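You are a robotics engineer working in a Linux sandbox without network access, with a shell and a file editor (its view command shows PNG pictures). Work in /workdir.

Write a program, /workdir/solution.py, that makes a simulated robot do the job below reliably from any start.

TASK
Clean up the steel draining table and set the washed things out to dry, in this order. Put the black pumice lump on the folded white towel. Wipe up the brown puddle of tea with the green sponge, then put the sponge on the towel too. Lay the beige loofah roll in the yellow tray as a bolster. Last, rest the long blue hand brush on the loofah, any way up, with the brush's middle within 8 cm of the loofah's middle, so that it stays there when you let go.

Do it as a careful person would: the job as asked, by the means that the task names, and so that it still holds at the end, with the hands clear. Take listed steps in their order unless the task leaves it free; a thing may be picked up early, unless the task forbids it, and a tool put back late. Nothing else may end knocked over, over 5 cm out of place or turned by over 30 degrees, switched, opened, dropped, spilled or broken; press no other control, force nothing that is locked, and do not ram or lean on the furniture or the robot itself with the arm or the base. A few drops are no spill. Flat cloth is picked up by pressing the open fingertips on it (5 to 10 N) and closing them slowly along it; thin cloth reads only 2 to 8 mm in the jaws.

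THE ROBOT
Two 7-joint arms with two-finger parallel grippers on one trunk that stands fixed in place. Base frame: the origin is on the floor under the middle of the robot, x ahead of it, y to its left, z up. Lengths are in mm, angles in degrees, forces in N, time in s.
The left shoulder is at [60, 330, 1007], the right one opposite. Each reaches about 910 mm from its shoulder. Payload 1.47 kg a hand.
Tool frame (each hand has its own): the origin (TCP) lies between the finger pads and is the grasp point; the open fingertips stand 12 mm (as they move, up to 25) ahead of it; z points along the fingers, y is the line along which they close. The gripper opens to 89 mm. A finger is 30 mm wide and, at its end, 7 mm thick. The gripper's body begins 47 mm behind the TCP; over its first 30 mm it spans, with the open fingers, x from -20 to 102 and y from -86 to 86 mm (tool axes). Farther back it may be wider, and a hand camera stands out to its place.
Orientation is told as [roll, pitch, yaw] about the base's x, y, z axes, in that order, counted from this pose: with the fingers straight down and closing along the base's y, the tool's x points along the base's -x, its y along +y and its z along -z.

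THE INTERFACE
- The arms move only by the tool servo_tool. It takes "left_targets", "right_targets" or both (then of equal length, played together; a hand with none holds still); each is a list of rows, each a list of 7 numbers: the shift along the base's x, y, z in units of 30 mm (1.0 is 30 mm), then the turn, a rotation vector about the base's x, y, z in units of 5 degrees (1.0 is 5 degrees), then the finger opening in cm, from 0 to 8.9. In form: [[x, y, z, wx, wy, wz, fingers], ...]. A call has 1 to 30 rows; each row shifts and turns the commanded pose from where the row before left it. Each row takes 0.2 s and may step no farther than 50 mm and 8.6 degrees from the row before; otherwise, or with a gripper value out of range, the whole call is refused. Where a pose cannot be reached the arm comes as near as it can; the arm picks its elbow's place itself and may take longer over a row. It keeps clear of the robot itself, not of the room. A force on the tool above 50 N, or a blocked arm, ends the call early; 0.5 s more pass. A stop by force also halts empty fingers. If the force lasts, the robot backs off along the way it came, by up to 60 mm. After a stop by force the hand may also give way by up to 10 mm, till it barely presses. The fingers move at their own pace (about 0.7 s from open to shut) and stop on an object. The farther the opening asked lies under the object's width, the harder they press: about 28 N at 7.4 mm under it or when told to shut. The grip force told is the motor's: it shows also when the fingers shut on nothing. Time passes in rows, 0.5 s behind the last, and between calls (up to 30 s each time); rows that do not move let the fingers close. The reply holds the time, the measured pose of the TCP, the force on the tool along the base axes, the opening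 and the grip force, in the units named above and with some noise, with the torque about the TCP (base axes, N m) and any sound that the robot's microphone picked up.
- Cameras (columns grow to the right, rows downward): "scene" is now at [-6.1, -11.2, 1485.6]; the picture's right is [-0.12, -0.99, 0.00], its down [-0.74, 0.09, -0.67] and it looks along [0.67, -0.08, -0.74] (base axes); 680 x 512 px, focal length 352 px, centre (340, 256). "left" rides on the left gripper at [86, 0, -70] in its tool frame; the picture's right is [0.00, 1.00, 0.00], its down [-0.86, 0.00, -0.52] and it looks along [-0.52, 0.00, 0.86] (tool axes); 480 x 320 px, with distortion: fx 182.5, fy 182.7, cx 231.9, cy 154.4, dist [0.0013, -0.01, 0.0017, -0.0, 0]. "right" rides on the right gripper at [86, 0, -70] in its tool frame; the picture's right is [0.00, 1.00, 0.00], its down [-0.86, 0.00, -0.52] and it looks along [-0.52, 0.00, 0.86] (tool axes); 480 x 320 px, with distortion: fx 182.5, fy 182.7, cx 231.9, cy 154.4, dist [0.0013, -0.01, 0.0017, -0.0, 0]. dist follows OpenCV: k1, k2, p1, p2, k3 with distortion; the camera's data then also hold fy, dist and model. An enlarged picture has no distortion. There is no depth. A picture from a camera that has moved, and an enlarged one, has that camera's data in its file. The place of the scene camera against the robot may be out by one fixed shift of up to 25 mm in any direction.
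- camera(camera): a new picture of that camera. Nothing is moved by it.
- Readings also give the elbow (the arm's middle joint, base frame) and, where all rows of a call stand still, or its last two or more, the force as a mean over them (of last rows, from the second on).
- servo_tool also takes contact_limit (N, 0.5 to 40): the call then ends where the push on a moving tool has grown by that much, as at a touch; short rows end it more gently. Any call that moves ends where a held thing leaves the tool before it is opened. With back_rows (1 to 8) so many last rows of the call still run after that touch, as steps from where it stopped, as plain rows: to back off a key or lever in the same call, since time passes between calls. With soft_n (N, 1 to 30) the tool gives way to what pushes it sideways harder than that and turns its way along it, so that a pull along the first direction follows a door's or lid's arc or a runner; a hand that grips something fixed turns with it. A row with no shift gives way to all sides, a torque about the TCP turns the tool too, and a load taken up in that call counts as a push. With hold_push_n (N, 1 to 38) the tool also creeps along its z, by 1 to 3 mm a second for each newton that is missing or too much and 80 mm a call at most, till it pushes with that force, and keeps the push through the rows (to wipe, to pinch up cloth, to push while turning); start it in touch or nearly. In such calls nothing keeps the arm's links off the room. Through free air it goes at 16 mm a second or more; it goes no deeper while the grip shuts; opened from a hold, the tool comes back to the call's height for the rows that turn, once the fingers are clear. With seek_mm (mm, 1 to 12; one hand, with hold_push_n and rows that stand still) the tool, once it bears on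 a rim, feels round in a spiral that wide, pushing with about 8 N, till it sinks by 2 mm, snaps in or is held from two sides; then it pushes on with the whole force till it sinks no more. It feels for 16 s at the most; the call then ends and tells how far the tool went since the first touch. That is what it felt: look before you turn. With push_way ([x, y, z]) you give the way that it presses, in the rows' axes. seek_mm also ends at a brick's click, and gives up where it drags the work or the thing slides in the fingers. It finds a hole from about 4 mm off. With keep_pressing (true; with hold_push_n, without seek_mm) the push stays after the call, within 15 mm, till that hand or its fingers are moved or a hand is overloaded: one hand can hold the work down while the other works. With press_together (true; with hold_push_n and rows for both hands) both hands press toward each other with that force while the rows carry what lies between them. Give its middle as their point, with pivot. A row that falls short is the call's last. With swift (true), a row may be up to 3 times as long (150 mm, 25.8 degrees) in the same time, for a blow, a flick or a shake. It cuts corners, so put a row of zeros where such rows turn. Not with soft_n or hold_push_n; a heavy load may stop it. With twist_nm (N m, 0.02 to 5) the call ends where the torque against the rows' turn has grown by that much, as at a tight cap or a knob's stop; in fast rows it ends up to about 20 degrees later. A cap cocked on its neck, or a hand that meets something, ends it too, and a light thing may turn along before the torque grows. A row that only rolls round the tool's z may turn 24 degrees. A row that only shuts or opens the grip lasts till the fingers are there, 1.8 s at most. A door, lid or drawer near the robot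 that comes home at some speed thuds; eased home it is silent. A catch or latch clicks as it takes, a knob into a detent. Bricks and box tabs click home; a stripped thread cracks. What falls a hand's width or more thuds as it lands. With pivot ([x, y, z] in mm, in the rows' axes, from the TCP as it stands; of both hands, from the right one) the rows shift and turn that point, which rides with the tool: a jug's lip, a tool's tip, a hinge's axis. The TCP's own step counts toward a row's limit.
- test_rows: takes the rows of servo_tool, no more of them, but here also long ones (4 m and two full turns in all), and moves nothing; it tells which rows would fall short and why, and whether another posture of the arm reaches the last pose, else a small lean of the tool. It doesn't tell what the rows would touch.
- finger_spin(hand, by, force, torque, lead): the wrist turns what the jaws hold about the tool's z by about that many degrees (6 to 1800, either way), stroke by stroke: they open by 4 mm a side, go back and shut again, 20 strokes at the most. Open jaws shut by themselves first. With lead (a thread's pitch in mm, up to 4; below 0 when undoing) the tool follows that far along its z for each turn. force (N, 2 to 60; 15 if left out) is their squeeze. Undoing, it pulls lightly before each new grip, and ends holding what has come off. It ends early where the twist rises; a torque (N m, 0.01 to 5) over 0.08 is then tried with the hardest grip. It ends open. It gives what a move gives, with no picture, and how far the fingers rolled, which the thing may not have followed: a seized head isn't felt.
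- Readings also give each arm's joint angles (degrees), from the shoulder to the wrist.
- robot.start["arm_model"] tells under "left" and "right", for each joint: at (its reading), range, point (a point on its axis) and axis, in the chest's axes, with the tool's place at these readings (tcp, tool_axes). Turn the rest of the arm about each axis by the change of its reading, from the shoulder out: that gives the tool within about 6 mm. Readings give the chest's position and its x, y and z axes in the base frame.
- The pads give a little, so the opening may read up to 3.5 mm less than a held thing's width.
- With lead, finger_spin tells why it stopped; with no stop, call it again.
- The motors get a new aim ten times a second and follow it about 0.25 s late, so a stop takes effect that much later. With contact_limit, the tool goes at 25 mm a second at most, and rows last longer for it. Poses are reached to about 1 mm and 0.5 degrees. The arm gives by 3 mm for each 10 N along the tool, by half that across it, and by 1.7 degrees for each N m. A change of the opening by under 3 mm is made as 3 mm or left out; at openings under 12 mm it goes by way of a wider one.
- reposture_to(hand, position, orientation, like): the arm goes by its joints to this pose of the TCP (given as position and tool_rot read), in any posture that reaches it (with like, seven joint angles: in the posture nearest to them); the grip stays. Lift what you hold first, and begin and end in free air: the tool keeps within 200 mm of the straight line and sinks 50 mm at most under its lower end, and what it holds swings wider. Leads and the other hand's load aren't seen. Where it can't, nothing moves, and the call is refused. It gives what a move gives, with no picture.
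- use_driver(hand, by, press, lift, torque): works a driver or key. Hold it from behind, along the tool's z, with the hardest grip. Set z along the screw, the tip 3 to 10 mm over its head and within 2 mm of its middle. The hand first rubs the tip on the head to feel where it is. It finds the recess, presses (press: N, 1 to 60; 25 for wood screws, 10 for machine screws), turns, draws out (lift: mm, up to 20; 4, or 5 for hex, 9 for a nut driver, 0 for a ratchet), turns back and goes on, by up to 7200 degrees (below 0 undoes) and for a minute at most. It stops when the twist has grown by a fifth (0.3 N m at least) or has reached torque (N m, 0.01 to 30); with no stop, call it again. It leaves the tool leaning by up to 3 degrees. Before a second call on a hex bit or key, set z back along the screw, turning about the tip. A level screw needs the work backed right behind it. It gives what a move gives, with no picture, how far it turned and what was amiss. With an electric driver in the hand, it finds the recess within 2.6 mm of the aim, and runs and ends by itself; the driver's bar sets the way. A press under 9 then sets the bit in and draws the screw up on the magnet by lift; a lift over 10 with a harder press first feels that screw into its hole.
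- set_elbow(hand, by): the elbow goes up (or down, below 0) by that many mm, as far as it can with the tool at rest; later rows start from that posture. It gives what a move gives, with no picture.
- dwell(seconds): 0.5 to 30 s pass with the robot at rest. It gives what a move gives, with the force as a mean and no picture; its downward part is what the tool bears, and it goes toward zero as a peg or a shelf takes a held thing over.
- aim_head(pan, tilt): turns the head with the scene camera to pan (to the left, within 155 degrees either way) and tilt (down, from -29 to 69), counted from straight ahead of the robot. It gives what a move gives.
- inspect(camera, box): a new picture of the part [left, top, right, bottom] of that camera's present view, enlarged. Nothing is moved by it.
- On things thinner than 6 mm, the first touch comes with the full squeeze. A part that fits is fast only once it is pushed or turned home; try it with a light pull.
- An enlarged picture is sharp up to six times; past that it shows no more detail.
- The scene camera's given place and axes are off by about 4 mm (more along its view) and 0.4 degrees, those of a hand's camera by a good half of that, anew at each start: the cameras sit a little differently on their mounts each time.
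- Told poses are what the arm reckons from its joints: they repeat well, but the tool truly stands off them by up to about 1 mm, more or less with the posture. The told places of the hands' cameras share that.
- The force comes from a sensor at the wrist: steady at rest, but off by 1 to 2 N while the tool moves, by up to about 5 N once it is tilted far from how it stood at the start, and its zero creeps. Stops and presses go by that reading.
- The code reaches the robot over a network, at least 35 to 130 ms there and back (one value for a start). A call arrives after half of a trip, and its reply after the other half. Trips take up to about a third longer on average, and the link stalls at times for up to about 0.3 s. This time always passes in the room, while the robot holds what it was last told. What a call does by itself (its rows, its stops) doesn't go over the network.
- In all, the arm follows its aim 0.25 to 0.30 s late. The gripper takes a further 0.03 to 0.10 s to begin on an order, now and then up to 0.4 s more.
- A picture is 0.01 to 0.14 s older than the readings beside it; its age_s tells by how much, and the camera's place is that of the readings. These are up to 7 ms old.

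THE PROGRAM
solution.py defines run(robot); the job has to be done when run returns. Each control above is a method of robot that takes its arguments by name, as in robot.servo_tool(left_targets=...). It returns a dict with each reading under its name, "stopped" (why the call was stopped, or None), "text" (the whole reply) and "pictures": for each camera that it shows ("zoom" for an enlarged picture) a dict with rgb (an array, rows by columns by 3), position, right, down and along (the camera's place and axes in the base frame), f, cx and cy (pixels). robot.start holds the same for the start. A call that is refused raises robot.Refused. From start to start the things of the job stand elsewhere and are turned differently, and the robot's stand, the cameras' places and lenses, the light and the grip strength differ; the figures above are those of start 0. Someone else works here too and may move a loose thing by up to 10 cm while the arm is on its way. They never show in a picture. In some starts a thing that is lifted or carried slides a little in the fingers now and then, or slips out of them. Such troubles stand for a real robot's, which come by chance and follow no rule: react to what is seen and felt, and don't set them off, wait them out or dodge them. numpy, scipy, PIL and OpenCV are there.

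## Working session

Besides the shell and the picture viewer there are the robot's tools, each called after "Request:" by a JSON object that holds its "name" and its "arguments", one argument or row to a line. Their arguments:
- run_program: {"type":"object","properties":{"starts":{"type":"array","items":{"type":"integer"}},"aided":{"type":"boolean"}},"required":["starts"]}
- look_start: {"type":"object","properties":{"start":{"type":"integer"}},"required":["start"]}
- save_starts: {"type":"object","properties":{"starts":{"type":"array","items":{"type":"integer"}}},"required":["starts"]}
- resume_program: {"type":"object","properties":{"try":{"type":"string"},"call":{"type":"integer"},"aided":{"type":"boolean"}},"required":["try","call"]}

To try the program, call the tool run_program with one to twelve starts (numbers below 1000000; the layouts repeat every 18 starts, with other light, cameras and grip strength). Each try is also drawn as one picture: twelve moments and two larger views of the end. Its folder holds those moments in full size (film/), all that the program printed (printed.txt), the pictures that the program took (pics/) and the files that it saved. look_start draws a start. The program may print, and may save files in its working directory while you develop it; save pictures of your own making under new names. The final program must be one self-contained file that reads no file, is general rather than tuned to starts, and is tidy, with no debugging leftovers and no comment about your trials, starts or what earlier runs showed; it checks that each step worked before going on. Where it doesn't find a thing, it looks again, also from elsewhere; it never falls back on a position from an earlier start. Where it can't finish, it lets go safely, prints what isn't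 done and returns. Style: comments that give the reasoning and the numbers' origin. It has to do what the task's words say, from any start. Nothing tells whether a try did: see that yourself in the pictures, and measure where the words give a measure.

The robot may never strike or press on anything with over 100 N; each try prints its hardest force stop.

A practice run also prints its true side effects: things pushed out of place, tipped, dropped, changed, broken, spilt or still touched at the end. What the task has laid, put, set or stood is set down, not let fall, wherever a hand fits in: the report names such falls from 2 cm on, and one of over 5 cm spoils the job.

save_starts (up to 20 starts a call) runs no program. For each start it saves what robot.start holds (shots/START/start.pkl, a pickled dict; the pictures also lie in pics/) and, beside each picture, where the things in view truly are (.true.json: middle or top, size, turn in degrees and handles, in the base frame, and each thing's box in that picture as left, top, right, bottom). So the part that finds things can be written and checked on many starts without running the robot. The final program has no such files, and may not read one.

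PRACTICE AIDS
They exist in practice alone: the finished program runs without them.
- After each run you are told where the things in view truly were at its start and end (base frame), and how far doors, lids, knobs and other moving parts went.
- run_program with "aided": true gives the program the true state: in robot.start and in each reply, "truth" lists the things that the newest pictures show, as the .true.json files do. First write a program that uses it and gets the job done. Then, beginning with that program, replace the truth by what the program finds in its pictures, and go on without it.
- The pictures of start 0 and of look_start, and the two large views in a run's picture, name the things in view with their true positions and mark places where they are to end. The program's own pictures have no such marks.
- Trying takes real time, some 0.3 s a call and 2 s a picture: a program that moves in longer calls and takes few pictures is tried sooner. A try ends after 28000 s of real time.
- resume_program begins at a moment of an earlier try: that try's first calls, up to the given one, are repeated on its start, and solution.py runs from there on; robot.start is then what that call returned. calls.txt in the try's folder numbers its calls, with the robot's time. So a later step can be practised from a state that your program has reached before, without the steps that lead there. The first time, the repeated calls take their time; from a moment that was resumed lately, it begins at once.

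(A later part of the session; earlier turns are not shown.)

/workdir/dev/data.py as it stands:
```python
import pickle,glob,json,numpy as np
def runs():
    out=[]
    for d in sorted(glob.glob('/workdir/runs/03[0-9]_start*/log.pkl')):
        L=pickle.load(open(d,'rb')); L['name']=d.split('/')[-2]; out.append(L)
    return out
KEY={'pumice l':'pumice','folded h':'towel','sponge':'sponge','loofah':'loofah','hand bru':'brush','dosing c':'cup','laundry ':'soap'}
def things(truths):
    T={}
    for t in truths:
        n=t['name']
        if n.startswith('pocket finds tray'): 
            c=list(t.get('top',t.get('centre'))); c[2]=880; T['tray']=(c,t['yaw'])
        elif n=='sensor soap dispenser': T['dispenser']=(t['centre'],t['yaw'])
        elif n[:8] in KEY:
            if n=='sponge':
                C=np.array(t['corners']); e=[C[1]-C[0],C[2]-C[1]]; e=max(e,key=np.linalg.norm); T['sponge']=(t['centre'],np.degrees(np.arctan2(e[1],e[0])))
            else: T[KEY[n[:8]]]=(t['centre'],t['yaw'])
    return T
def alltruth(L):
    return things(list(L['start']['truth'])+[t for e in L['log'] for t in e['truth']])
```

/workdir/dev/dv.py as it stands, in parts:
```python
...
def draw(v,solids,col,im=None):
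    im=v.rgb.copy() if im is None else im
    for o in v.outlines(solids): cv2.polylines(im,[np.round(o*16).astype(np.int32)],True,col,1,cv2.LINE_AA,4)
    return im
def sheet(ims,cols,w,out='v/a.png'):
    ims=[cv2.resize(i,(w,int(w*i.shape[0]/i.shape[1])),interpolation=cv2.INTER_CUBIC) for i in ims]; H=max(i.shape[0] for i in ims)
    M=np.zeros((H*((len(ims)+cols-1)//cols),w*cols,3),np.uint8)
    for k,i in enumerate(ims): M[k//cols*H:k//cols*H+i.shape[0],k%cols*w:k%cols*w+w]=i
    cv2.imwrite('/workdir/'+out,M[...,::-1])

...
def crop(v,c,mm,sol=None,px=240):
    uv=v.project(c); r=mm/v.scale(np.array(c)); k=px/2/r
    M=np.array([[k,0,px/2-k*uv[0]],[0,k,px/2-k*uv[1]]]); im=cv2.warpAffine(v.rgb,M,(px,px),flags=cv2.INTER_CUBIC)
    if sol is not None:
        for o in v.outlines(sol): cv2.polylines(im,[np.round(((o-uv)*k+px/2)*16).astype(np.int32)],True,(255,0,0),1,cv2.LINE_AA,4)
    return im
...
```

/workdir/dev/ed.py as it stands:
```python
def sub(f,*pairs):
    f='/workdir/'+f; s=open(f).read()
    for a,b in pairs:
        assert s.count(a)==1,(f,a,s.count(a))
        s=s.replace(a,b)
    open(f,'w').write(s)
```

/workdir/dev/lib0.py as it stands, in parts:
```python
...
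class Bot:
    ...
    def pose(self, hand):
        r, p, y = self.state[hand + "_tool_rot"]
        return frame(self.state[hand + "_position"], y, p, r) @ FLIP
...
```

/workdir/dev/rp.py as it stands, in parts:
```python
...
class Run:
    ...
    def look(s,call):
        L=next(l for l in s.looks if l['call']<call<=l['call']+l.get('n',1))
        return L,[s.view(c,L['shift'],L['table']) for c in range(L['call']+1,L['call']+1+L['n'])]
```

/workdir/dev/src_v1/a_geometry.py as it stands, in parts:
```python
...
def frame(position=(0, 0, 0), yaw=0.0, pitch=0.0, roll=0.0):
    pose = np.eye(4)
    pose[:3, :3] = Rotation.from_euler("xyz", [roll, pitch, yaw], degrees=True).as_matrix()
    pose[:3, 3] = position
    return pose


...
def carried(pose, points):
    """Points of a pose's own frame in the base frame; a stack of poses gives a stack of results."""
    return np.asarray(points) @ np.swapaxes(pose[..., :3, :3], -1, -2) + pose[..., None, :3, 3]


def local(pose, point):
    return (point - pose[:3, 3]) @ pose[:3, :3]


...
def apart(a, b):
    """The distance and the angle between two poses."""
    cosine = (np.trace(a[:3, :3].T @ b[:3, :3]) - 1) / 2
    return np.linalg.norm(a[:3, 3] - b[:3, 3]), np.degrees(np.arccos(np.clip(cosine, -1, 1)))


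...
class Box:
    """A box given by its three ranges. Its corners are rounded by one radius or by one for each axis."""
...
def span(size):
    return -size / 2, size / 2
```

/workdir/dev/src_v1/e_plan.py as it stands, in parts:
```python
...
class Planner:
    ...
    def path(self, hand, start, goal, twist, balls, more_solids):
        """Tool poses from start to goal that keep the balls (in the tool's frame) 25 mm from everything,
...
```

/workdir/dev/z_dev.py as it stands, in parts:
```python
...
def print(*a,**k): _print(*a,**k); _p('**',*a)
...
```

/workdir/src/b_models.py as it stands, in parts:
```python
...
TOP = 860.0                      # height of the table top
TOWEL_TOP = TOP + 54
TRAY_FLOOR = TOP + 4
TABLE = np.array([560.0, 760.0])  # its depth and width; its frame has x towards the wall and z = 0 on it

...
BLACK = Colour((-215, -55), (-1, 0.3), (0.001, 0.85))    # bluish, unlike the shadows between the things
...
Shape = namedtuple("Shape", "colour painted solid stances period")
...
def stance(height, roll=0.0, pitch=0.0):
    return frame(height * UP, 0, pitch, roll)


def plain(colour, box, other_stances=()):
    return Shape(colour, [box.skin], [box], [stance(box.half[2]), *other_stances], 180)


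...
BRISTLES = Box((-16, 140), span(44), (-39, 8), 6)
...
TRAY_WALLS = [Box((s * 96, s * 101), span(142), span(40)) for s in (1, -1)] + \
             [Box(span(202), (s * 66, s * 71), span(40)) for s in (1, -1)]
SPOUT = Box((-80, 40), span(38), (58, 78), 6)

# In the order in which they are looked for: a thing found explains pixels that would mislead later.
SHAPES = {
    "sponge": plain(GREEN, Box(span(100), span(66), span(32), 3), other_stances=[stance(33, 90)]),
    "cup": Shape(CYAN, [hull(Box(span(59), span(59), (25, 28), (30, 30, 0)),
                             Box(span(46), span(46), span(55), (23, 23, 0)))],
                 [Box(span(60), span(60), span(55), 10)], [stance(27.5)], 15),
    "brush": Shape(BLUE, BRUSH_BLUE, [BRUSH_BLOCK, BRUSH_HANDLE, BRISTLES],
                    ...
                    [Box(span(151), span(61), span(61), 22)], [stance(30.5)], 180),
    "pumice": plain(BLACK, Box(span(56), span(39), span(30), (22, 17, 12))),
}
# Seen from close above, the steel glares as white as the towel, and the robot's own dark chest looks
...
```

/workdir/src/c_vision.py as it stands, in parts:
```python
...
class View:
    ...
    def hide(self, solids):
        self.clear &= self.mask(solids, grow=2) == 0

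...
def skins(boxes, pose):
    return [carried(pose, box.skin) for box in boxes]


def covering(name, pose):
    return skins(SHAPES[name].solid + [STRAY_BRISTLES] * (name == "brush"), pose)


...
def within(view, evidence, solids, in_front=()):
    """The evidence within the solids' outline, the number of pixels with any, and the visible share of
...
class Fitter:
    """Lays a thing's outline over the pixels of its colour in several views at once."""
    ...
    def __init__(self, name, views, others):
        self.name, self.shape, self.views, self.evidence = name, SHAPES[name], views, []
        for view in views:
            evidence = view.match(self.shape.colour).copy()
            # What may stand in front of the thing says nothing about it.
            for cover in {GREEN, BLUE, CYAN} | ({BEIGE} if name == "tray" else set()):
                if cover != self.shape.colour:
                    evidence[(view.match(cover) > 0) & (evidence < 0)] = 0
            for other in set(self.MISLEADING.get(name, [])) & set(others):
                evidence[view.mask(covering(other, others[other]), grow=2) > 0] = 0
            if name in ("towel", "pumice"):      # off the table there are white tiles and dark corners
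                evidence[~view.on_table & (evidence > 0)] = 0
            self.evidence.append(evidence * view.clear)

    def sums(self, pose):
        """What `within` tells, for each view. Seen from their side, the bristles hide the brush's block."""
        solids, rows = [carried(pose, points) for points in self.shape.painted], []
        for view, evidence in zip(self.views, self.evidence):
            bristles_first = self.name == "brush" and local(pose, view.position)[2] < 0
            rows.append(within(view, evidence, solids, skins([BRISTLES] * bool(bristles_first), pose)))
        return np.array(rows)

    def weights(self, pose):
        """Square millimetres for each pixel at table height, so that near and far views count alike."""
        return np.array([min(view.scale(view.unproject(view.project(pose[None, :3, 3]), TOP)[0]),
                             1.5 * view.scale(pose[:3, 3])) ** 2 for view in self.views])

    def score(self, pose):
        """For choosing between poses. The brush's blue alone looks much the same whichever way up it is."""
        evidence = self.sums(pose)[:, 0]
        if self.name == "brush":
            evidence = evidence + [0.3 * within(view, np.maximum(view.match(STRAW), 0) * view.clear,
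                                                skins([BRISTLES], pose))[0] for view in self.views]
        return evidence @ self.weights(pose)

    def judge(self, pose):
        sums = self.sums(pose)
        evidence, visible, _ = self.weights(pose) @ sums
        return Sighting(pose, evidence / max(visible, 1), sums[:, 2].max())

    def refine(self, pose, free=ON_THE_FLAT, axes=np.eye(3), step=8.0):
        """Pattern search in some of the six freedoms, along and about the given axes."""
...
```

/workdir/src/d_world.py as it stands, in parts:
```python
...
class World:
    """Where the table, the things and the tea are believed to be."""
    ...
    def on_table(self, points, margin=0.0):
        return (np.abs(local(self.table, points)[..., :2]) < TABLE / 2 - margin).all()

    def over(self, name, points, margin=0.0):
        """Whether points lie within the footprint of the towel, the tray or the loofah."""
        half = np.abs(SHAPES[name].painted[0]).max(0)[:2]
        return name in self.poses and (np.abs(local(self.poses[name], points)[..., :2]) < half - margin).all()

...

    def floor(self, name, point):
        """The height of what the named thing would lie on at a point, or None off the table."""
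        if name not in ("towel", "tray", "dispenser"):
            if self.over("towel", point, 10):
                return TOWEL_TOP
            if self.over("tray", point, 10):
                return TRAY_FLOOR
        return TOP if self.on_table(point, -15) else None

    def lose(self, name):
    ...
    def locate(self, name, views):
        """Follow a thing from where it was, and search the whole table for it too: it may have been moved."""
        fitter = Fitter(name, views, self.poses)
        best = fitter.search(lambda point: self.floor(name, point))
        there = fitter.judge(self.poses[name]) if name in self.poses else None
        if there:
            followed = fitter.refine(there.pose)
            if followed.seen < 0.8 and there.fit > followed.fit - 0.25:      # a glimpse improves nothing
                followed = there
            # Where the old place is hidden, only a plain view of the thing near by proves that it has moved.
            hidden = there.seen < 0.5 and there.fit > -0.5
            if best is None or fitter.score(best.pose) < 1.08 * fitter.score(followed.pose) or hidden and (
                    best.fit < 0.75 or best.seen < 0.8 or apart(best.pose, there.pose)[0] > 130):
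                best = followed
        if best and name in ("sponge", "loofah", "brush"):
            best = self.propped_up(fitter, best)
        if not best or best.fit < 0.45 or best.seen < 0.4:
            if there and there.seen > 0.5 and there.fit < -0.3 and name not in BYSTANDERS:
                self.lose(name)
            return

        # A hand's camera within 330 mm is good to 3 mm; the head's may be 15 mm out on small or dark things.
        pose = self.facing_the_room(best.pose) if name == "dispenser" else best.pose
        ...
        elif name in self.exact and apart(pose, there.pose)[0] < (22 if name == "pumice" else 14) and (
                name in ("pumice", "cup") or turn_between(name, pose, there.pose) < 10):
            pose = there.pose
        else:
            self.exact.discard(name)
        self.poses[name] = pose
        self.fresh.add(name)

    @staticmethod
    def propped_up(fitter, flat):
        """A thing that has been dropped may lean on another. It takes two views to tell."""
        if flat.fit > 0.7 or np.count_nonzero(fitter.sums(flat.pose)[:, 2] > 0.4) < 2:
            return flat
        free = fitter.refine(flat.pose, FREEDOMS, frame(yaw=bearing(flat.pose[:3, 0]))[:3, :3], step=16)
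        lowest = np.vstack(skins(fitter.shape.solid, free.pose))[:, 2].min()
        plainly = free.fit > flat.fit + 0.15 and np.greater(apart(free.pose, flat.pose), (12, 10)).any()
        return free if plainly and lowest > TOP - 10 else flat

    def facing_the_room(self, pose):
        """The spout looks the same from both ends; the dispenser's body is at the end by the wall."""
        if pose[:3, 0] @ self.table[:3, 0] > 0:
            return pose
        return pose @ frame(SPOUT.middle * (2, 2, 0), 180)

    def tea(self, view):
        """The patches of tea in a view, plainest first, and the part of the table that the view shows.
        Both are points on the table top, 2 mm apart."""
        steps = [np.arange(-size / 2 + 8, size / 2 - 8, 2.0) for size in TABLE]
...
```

View /workdir/start0/pics/000_scene.png

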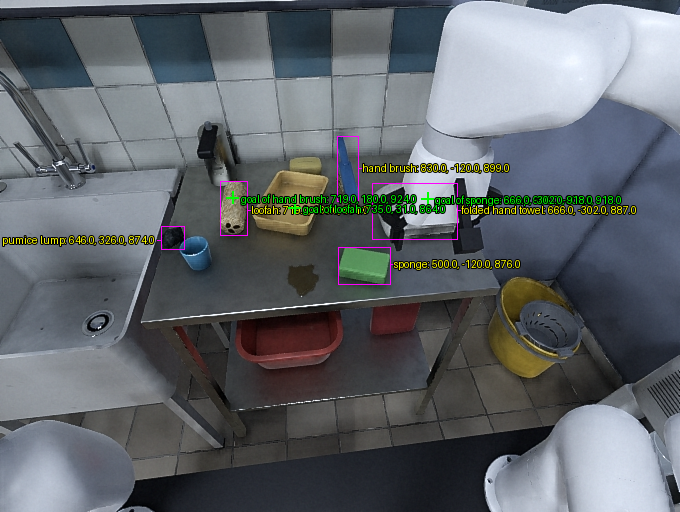

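```bash
cd /workdir && ls -t dev | head -30 | tr '\n' ' '; echo; cat dev/e21.py; echo -----; cat dev/dv.py; grep -l "BLUE" dev/t1[5-9].py dev/t2*.py 2>/dev/null
```

```text
t10.py t15.py t14.py src_v1 t13.py t12.py e21.py t11.py e20.py t9.py e19.py x.sh t8.py rp.py z_dev.py ed.py show.py dv.py p1.py t7.py lay.py t6.py t5.py t4.py t2.py t3.py t1.py c2.py c1.py data.py 

def _run(robot):
    b=Body(robot); print(b.state['right_joint angles'],b.state['right_position'])
    try:
        r=robot.reposture_to(hand='right',position=b.state['right_position'],orientation=b.state['right_tool_rot'],like=[10,-10,0,110,0,90,0])
        print(r['text'][:900])
    except robot.Refused as e: print('refused',e)
    try:
        r=robot.reposture_to(hand='right',position=[400,-330,1130],orientation=[0,0,180],like=[10,-10,0,110,0,90,0])
        print(r['right_joint angles'],r['right_position'],r['time_s'],r['stopped'])
    except robot.Refused as e: print('refused',e)
-----
import sys; sys.path.insert(0,'/workdir'); sys.path.insert(0,'/workdir/dev')
import glob
exec(''.join(open(f).read() for f in sorted(glob.glob('/workdir/src/[a-f]_*.py'))))
import data
def hpose(st,h):
    r,p,y=st[h+'_tool_rot']; return frame(st[h+'_position'],y,p,r)@FLIP
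def robot_solids(st,own=None):
    out=[]
    for h in HANDS:
        T=hpose(st,h); boxes=hand_boxes(st[h+'_opening'])
        out+=skins(boxes[:7] if h==own else boxes,T)
        if h==own: continue
        out+=arm_solids(MODEL[0][h],st[h+'_joint angles'],frame(st['chest position']))
    return out
def mkview(name,pic,st,shift=(0,0,0)):
    return View(pic,robot_solids(st,name if name in HANDS else None),name not in HANDS,shift if name not in HANDS else (0,0,0))
def true_table(T):
    c=T['sponge'][0]; yaw=-45 if c[1]<-250 else 0
    return frame((c[0],c[1],860),yaw)@frame((190,90,0))
def draw(v,solids,col,im=None):
    im=v.rgb.copy() if im is None else im
    for o in v.outlines(solids): cv2.polylines(im,[np.round(o*16).astype(np.int32)],True,col,1,cv2.LINE_AA,4)
    return im
def sheet(ims,cols,w,out='v/a.png'):
    ims=[cv2.resize(i,(w,int(w*i.shape[0]/i.shape[1])),interpolation=cv2.INTER_CUBIC) for i in ims]; H=max(i.shape[0] for i in ims)
    M=np.zeros((H*((len(ims)+cols-1)//cols),w*cols,3),np.uint8)
    for k,i in enumerate(ims): M[k//cols*H:k//cols*H+i.shape[0],k%cols*w:k%cols*w+w]=i
    cv2.imwrite('/workdir/'+out,M[...,::-1])

MODEL=[data.runs()[0]['start']['arm_model']]

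def true_shift(v,T):
    pairs=[]
    for n in ('sponge','cup','tray','loofah'):
        if n in T:
            r=Fitter(n,[v],{}).refine(frame(T[n][0],T[n][1]),step=16); pairs.append((r.pose[:3,3],np.array(T[n][0])))
    return camera_shift(v.position,pairs)
def crop(v,c,mm,sol=None,px=240):
    uv=v.project(c); r=mm/v.scale(np.array(c)); k=px/2/r
    M=np.array([[k,0,px/2-k*uv[0]],[0,k,px/2-k*uv[1]]]); im=cv2.warpAffine(v.rgb,M,(px,px),flags=cv2.INTER_CUBIC)
    if sol is not None:
        for o in v.outlines(sol): cv2.polylines(im,[np.round(((o-uv)*k+px/2)*16).astype(np.int32)],True,(255,0,0),1,cv2.LINE_AA,4)
    return im
np.set_printoptions(suppress=True,linewidth=200)
```

```bash
cd /workdir && cat > /tmp/ed1.py <<'EOF'
import sys; sys.path.insert(0,'/workdir/dev')
from ed import sub
sub('src/b_models.py',
('''SPOUT = Box((-80, 40), span(38), (58, 78), 6)
''','''SPOUT = Box((-80, 40), span(38), (58, 78), 6)
LUMP = np.array([(-7, 7, 17), (0, -11, 12), (11, 0, 13), (-31, 1, 4), (23, 1, -1), (13, -15, -4), (-32, 0, -8),
                 (-27, -9, -9), (-8, -16, -9), (16, -14, -9), (24, -2, -9), (19, 19, -8), (-23, 17, -9),
                 (17, -3, -14)], float)       # the corners of the pumice
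'''),
('''    "pumice": plain(BLACK, Box(span(56), span(39), span(30), (22, 17, 12))),
''','''    "pumice": Shape(BLACK, [LUMP], [Box((-32, 25), (-17, 20), (-14, 17), 12)], [stance(14)], 360),
'''),
('''TOWEL_TOP = TOP + 54
TRAY_FLOOR = TOP + 4
''','''LEVEL = {"table": TOP, "towel": TOP + 54, "tray": TOP + 4, "loofah": TOP + 65}     # what things are laid on
'''))
sub('src/c_vision.py',
('''        self.name, self.shape, self.views, self.evidence = name, SHAPES[name], views, []
''','''        self.name, self.shape, self.views, self.evidence = name, SHAPES[name], views, []
        self.tray = others.get("tray")
'''),
('''    def sums(self, pose):
        """What `within` tells, for each view. Seen from their side, the bristles hide the brush's block."""
        solids, rows = [carried(pose, points) for points in self.shape.painted], []
        for view, evidence in zip(self.views, self.evidence):
            bristles_first = self.name == "brush" and local(pose, view.position)[2] < 0
            rows.append(within(view, evidence, solids, skins([BRISTLES] * bool(bristles_first), pose)))
        return np.array(rows)
''','''    def in_front(self, camera, pose):
        """From their side the bristles hide the brush's block, and the tray's walls hide the loofah."""
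        if self.name == "brush" and local(pose, camera)[2] < 0:
            return skins([BRISTLES], pose)
        if self.name == "loofah" and self.tray is not None:
            ends = local(self.tray, np.array([camera, pose[:3, 3]]))
            return skins([wall for wall in TRAY_WALLS if np.prod((ends - wall.middle) @ wall.middle) < 0], self.tray)
        return []

    def sums(self, pose):
        """What `within` tells, for each view."""
        solids = [carried(pose, points) for points in self.shape.painted]
        return np.array([within(view, evidence, solids, self.in_front(view.position, pose))
                         for view, evidence in zip(self.views, self.evidence)])
'''))
sub('src/d_world.py',
('''    def floor(self, name, point):
        """The height of what the named thing would lie on at a point, or None off the table."""
        if name not in ("towel", "tray", "dispenser"):
            if self.over("towel", point, 10):
                return TOWEL_TOP
            if self.over("tray", point, 10):
                return TRAY_FLOOR
        return TOP if self.on_table(point, -15) else None
''','''    def floor(self, name, point):
        """The height of what the named thing would lie on at a point, or None off the table."""
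        for bearer in ("towel", "tray"):
            if name not in ("towel", "tray", "dispenser") and self.over(bearer, point, 10):
                return LEVEL[bearer]
        return TOP if self.on_table(point, -15) else None
'''),
('''            followed = fitter.refine(there.pose)
            if followed.seen < 0.8 and there.fit > followed.fit - 0.25:      # a glimpse improves nothing
                followed = there
            # Where the old place is hidden, only a plain view of the thing near by proves that it has moved.
            hidden = there.seen < 0.5 and there.fit > -0.5
            if best is None or fitter.score(best.pose) < 1.08 * fitter.score(followed.pose) or hidden and (
                    best.fit < 0.75 or best.seen < 0.8 or apart(best.pose, there.pose)[0] > 130):
                best = followed
''','''            followed = fitter.refine(there.pose)
            if best is None or fitter.score(best.pose) < 1.08 * fitter.score(followed.pose):
                best = followed
            if not self.outweighs(best, there):
                best = there
'''),
('''    @staticmethod
    def propped_up''','''    @staticmethod
    def outweighs(new, old):
        """The less is seen of a thing's old place, the more it takes to show that it has left: a hidden
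        thing's mirror image in the steel would draw it away. Nobody moves a thing by over 100 mm."""
        if old.seen > 0.8:
            return True
        if old.seen > 0.4:
            return new.fit > max(old.fit + 0.2, 0.6) and new.seen > 0.4
        return new.fit > 0.7 and new.seen > 0.7 and apart(new.pose, old.pose)[0] < 130

    @staticmethod
    def propped_up'''))
EOF
python3 /tmp/ed1.py && sed -i 's/TOWEL_TOP/LEVEL["towel"]/g; s/TRAY_FLOOR/LEVEL["tray"]/g' src/f_goals.py && (python3 dev/t14.py 035_start0 > /tmp/a0.txt 2>&1 & python3 dev/t14.py 035_start5 > /tmp/a5.txt 2>&1; wait; python3 dev/t14.py 035_start13 > /tmp/a13.txt 2>&1; cat /tmp/a0.txt; echo; cat /tmp/a5.txt; echo; cat /tmp/a13.txt)
```

```text
9 1 spo cup bru tra soa(12,-2,0|-7) dis(5,0,0|2) tow loo pum(-5,-1,1|11) 0.7s
12 2 spo(-47,9,57|8) cup! bru tra soa?(12,-2,0|-7) dis(6,0,0|1) tow loo pum! 1.6s
15 2 spo(-47,9,57|8) cup! bru tra soa?(12,-2,0|-7) dis(6,0,0|1) tow loo pum! 1.2s
23 2 spo(-47,9,57|8) cup!(-3,-11,-0|0) bru tra soa(10,-1,0|-2) dis?(6,0,0|1) tow loo? pum#! 1.4s
30 2 spo cup!(-3,-7,-0|0) bru tra soa(10,-1,0|-2) dis?(6,0,0|1) tow loo? pum! 1.6s
34 2 spo cup! bru? tra? soa?(10,-1,0|-2) dis?(6,0,0|1) tow? loo? pum! 1.4s
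43 2 spo cup! bru tra soa(10,-1,0|-2) dis(6,-1,0|1) tow loo(6,0,-0|0) pum#! 1.6s
50 2 spo cup! bru tra soa(10,-1,0|-2) dis(6,-1,0|1) tow loo(6,0,-0|0) pum! 1.7s
53 2 spo! cup! bru tra soa(10,-1,0|-3) dis(5,-1,0|1) tow? loo(6,0,-0|0) pum?! 1.5s
71 1 spo#!(0,-0,9|0) cup! bru tra soa(10,-1,0|-3) dis(5,-1,0|1) tow? loo(6,0,-0|0) pum?! 0.6s
74 2 spo#!(-0,-0,8|-1) cup! bru tra soa(10,-1,0|-2) dis(6,-1,0|1) tow loo(6,0,-0|0) pum! 1.6s
81 2 spo!(2,-0,7|0) cup! bru tra soa(10,-1,0|-2) dis(6,-1,0|1) tow loo(6,0,-0|0) pum!(5,-2,4|4) 1.7s
85 2 spo!(2,-0,7|0) cup?! bru tra! soa(10,-2,0|-2) dis?(6,-1,0|1) tow loo! pum!(5,-2,4|4) 1.7s
93 2 spo!(2,-0,7|0) cup! bru tra! soa?(10,-2,0|-2) dis?(6,-1,0|1) tow loo#! pum!(5,-2,4|4) 1.8s
100 2 spo!(2,-0,7|0) cup! bru tra! soa?(10,-2,0|-2) dis?(6,-1,0|1) tow loo! pum!(5,-2,4|4) 2.0s
105 2 spo!(2,-0,7|0) cup! bru! tra! soa! dis(6,-1,0|2) tow? loo!(-5,2,-1|1) pum!(5,-2,4|4) 2.3s
119 1 spo?!(2,-0,7|0) cup! bru#!(7,2,0|-0) tra?! soa?! dis(6,-1,0|2) tow? loo?!(-5,2,-1|1) pum?!(5,-2,4|4) 0.4s
131 2 spo!(2,-0,7|0) cup! bru#!(7,-3,1|-0) tra! soa?! dis?(6,-1,0|2) tow loo(12,-1,-1|1) pum!(5,-2,4|4) 1.0s
142 2 spo!(2,-0,7|0) cup! bru!(-9,3,11|-1) tra! soa?! dis?(6,-1,0|2) tow loo(12,-1,-1|1) pum!(5,-2,4|4) 2.1s
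146 1 spo!(2,-0,7|0) cup! bru!(-9,3,11|-1) tra! soa?! dis(6,-1,0|1) tow loo(12,-1,-1|1) pum!(5,-2,4|4) 1.0s

9 1 spo cup bru tra soa-- dis tow loo pum(-9,7,1|171) 0.7s
13 2 spo cup! bru? tra? soa-- dis tow loo! pum!(-4,4,1|174) 1.3s
21 2 spo cup! bru? tra? soa-- dis tow? loo! pum! 1.3s
25 1 spo cup! bru tra soa-- dis tow loo! pum! 0.7s
28 2 spo cup! bru? tra soa-- dis tow? loo! pum! 1.2s
32 1 spo cup! bru tra soa-- dis tow loo! pum! 0.7s
35 2 spo cup! bru? tra? soa-- dis tow? loo! pum! 1.4s
43 2 spo cup! bru? tra? soa-- dis tow? loo! pum!(-2,-6,0|-9) 1.5s
47 1 spo cup! bru tra soa-- dis tow loo! pum!(-2,-6,0|-9) 0.7s
50 2 spo cup! bru? tra? soa-- dis tow? loo! pum! 0.8s
55 1 spo cup! bru tra soa-- dis tow loo! pum! 0.7s
59 2 spo cup! bru? tra? soa-- dis tow? loo! pum! 0.8s
63 1 spo cup! bru tra soa-- dis tow loo! pum! 0.7s
67 2 spo cup! bru? tra? soa-- dis tow? loo! pum! 0.8s
71 1 spo cup! bru tra soa-- dis tow loo! pum! 0.7s
74 2 spo cup! bru? tra? soa-- dis tow? loo! pum! 1.2s
82 2 spo? cup! bru? tra? soa-- dis tow? loo! pum! 1.5s
86 1 spo cup! bru tra soa-- dis tow(-5,3,0|-3) loo! pum! 0.7s
90 2 spo cup! bru? tra? soa-- dis tow?(-5,3,0|-3) loo! pum! 1.0s
100 2 spo cup!(1,-7,-0|0) bru! tra soa(5,3,0|-8) dis tow loo! pum#!(-2,-3,2|-176) 1.7s
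107 2 spo cup!(1,-7,-0|0) bru! tra soa(5,4,0|-8) dis tow loo! pum!(4,-2,3|173) 1.9s
111 2 spo! cup!(1,-7,-0|0) bru?! tra soa?(5,4,0|-8) dis tow loo! pum?!(4,-2,3|173) 1.2s
130 1 spo#!(0,0,6|0) cup!(1,-7,-0|0) bru! tra soa?(5,4,0|-8) dis tow loo! pum?!(4,-2,3|173) 0.6s
133 2 spo#!(1,1,6|0) cup!(1,-7,-0|0) bru! tra soa?(5,4,0|-8) dis tow loo! pum!(-2,-6,3|-171) 1.0s
140 2 spo!(3,1,5|0) cup!(1,-7,-0|0) bru! tra soa?(5,4,0|-8) dis tow loo! pum!(1,-4,3|176) 1.2s
146 2 spo!(3,1,5|0) cup!(1,-7,-0|0) bru! tra! soa?(5,4,0|-8) dis? tow loo! pum!(1,-4,3|176) 1.3s
154 2 spo!(3,1,5|0) cup!(1,-7,-0|0) bru!(4,10,0|1) tra! soa!(4,2,0|8) dis? tow loo#! pum!(1,-4,3|176) 1.9s
161 2 spo!(3,1,5|0) cup!(1,-7,-0|0) bru!(4,10,0|1) tra! soa!(4,2,0|8) dis? tow loo! pum!(1,-4,3|176) 2.0s
168 2 spo!(3,1,5|0) cup!(1,-7,-0|0) bru! tra! soa! dis tow loo!(1,-2,-0|5) pum!(1,-4,3|176) 2.0s
185 1 spo?!(0,-1,5|1) cup!(1,-7,-0|0) bru#!(3,-3,-1|8) tra?! soa?! dis tow?(-9,3,0|-3) loo?!(1,-2,-0|5) pum?!(-3,-6,3|176) 0.3s
189 1 spo?! cup!(1,-7,-0|0) bru#!(4,-3,-1|8) tra?! soa?! dis tow?(-11,3,0|-3) loo?!(1,-2,-0|5) pum?!(-5,-4,2|175) 0.3s
200 1 spo?! cup!(1,-7,-0|0) bru#!(3,-3,-1|8) tra?! soa?! dis tow?(-10,2,0|-3) loo?!(1,-2,-0|5) pum?!(-5,-5,2|175) 0.3s
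204 1 spo?!(-3,-0,5|0) cup!(1,-7,-0|0) bru#!(4,-3,-1|8) tra?! soa?! dis tow?(-12,3,0|-3) loo?!(1,-2,-0|5) pum?!(-6,-5,3|175) 0.4s
215 1 spo?! cup!(1,-7,-0|0) bru#!(4,-3,-1|8) tra?! soa?! dis tow?(-11,2,0|-3) loo?!(1,-2,-0|5) pum?!(-6,-6,2|175) 0.3s
219 1 spo?!(-4,-0,5|0) cup!(1,-7,-0|0) bru#!(3,-4,-1|8) tra?! soa?! dis tow?(-12,3,0|-3) loo?!(1,-2,-0|5) pum?!(-7,-6,3|175) 0.3s
230 1 spo?!(-7,7,5|-1) cup!(1,-7,-0|0) bru#!(11,4,-1|-0) tra?! soa?! dis tow?(-16,9,0|-4) loo?!(1,-2,-0|5) pum?!(-12,-1,3|174) 0.3s
242 2 spo!(-7,7,5|-3) cup!(1,-7,-0|0) bru#!(11,1,6|-0) tra! soa?! dis? tow(-16,9,0|-4) loo(32,3,-0|1) pum!(-12,-1,3|174) 0.9s
245 2 spo!(-7,7,5|-3) cup!(1,-7,-0|0) bru#!(11,1,7|0) tra! soa?! dis? tow(-16,9,0|-4) loo(32,3,-0|1) pum!(-12,-1,3|174) 0.8s
256 2 spo!(-7,7,5|-3) cup!(1,-7,-0|0) bru!(-7,2,7|-1) tra! soa?! dis? tow(-16,9,0|-4) loo?(30,3,-0|1) pum!(-12,-1,3|174) 1.9s
260 1 spo!(-7,7,5|-3) cup!(1,-7,-0|0) bru!(-7,2,7|-1) tra! soa?! dis tow(-16,9,0|-4) loo?(30,3,-0|1) pum!(-12,-1,3|174) 0.9s

9 1 spo cup bru tra(-5,2,0|1) soa dis tow(-8,2,0|-1) loo pum(-3,-2,1|-175) 0.7s
13 2 spo cup! bru? tra?(-5,2,0|1) soa? dis tow?(-8,2,0|-1) loo? pum!(1,5,1|172) 1.2s
21 2 spo? cup! bru? tra?(-5,2,0|1) soa? dis tow?(-8,2,0|-1) loo? pum!(1,-11,0|34) 1.6s
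24 1 spo cup! bru tra(-5,2,0|2) soa dis tow(-8,2,0|-1) loo pum!(1,-11,0|34) 0.7s
28 2 spo? cup! bru? tra?(-5,2,0|2) soa? dis tow?(-8,2,0|-1) loo? pum! 0.9s
32 1 spo cup! bru tra(-5,2,0|2) soa dis tow(-8,2,0|-1) loo pum! 0.8s
36 2 spo? cup! bru? tra?(-5,2,0|2) soa? dis tow?(-8,2,0|-1) loo? pum! 0.6s
45 2 spo cup! bru? tra! soa? dis tow(-8,2,0|-1) loo pum! 1.5s
49 2 spo! cup! bru tra! soa? dis tow(-7,-2,0|3) loo pum! 1.9s
57 2 spo! cup! bru tra! soa dis tow(-8,2,0|-1) loo pum#!(7,1,2|172) 1.1s
64 2 spo! cup! bru tra! soa dis tow(-8,2,0|-1) loo pum!(18,-2,2|151) 1.3s
67 2 spo! cup! bru? tra! soa dis tow(-7,0,0|-5) loo pum!(18,-2,2|151) 1.3s
85 1 spo#!(4,1,9|-0) cup! bru tra! soa dis tow(-7,0,0|-5) loo pum!(18,-2,2|151) 0.7s
88 2 spo#!(5,1,8|-1) cup! bru tra! soa dis tow(-8,2,0|-1) loo pum!(18,-2,2|151) 1.5s
95 2 spo!(5,3,7|-0) cup! bru tra! soa dis tow(-8,2,0|-1) loo pum!(8,0,2|151) 1.8s
99 2 spo!(5,3,7|-0) cup! bru tra! soa dis tow(-8,2,0|-1) loo! pum!(8,0,2|151) 1.5s
107 2 spo!(5,3,7|-0) cup! bru tra! soa!(6,2,0|-1) dis? tow(-8,2,0|-1) loo#!(-1,-6,1|0) pum!(8,0,2|151) 1.6s
114 2 spo!(5,3,7|-0) cup! bru tra! soa! dis? tow(-8,2,0|-1) loo! pum!(8,0,2|151) 1.7s
118 2 spo!(3,6,7|-0) cup! bru tra! soa! dis tow(-8,2,0|-1) loo!(-3,7,1|-2) pum!(8,0,2|151) 1.9s
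132 1 spo?!(3,6,7|-0) cup! bru# tra! soa?! dis? tow(-8,2,0|-1) loo!(-3,7,1|-2) pum!(8,0,2|151) 0.4s
146 2 spo!(3,6,7|-0) cup! bru#(-0,-0,6|-1) tra! soa! dis? tow(-8,2,0|-1) loo!(-3,7,1|-2) pum!(8,0,2|151) 0.9s
157 2 spo!(3,6,7|-0) cup! bru!(-1,8,5|1) tra! soa! dis tow(-8,2,0|-1) loo!(-3,9,1|-2) pum!(8,0,2|151) 2.1s
161 1 spo!(3,6,7|-0) cup! bru!(-1,8,5|1) tra! soa! dis tow(-8,2,0|-1) loo!(-3,9,1|-2) pum!(8,0,2|151) 1.0s
```

```bash
cd /workdir && cat > /tmp/d1.py <<'EOF'
exec(open('/workdir/dev/rp.py').read())
r=Run('035_start0')
for L in r.looks[:5]: print(L['call'],L['truth'].get('sponge'),L['after']['sponge'][:3,3].round())
ims=[]
for n,c in (('035_start5',242),('035_start0',131)):
    r=Run(n); L,V=r.look(c)
    for v in V: v.hide(covering('brush',L['after']['brush']))
    T=L['truth']['loofah']; P=frame(T[0],T[1]); F=Fitter('loofah',V,L['poses'])
    a=F.judge(P); b=F.refine(P); print(a.fit,a.seen,b.fit,b.seen,(b.pose-P)[:3,3].round(1)); print(F.sums(P),F.sums(b.pose))
    for v,e in zip(V,F.evidence):
        ims.append(crop(v,P[:3,3],140,[carried(P,SHAPES['loofah'].painted[0])],300))
        rgb=v.rgb; v.rgb=np.dstack([np.clip(-e,0,1)*255,np.clip(e,0,1)*255,0*e]).astype(np.uint8); ims.append(crop(v,P[:3,3],140,[carried(P,SHAPES['loofah'].painted[0])],300)); v.rgb=rgb
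sheet(ims,4,300)
EOF
python3 /tmp/d1.py
```

```text
8 ([500.0, -120.0, 876.0], np.float64(70.30797876126348), 0) [ 502. -122.  876.]
11 ([500.0, -120.0, 876.0], np.float64(70.30797876126348), 0) [ 502. -122.  876.]
14 ([500.0, -120.0, 876.0], np.float64(70.30797876126348), 0) [ 502. -122.  876.]
22 ([500.0, -120.0, 876.0], np.float64(70.30797876126348), 0) [ 502. -122.  876.]
29 ([500.0, -120.0, 876.0], np.float64(70.30797876126348), 0) [ 502. -120.  876.]
0.35831467200969824 0.5268760811559898 0.7940463415419043 0.3474500651906793 [34.5  2.5  0. ]
[[ 415.64501953 1160.            0.52687608]
 [   0.            0.            0.        ]] [[626.50256348 789.           0.34745007]
 [  0.           0.           0.        ]]
-0.42484924899544685 0.07688379263711928 0.535301740779433 0.015377209096063223 [14.5 -1.   0. ]
[[-66.70133209 157.           0.07688379]
 [  0.           0.           0.        ]] [[23.01797485 43.          0.01537721]
 [ 0.          0.          0.        ]]
```

View /workdir/v/a.png

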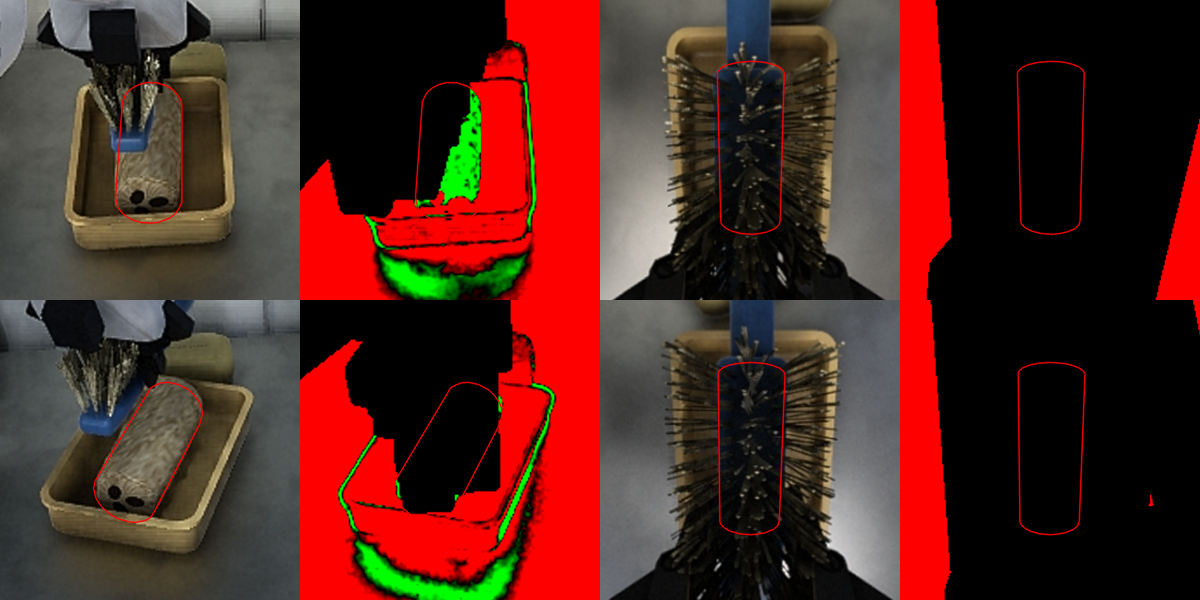

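```bash
cd /workdir && cat > /tmp/d1.py <<'EOF'
exec(open('/workdir/dev/rp.py').read())
r=Run('035_start0'); L,V=r.look(12)
P=L['poses']['sponge']; F=Fitter('sponge',V,L['poses']); a=F.judge(P); print(a.fit,a.seen,F.sums(P),F.weights(P))
b=World.propped_up(F,a); print(b.fit,b.seen,F.sums(b.pose),b.pose)
ims=[draw(v,[carried(P,SHAPES['sponge'].painted[0])],(255,0,0)) for v in V]+[np.dstack([np.clip(-e,0,1)*255,np.clip(e,0,1)*255,0*e]).astype(np.uint8) for e in F.evidence]
sheet(ims,2,500)
EOF
python3 /tmp/d1.py
```

```text
0.17103857825252544 1.0 [[3702.74755859 3722.            1.        ]
 [-809.          809.            0.80382619]] [2.05803489 6.66078275]
0.886055423426286 1.0 [[3703.71166992 4180.            1.        ]
 [   0.            0.            0.        ]] [[   0.18222962   -0.98193503   -0.05095057  472.88709433]
 [   0.95599749    0.18905639   -0.22433566 -114.39557784]
 [   0.22991557   -0.00782802    0.9731791   912.        ]
 [   0.            0.            0.            1.        ]]
```

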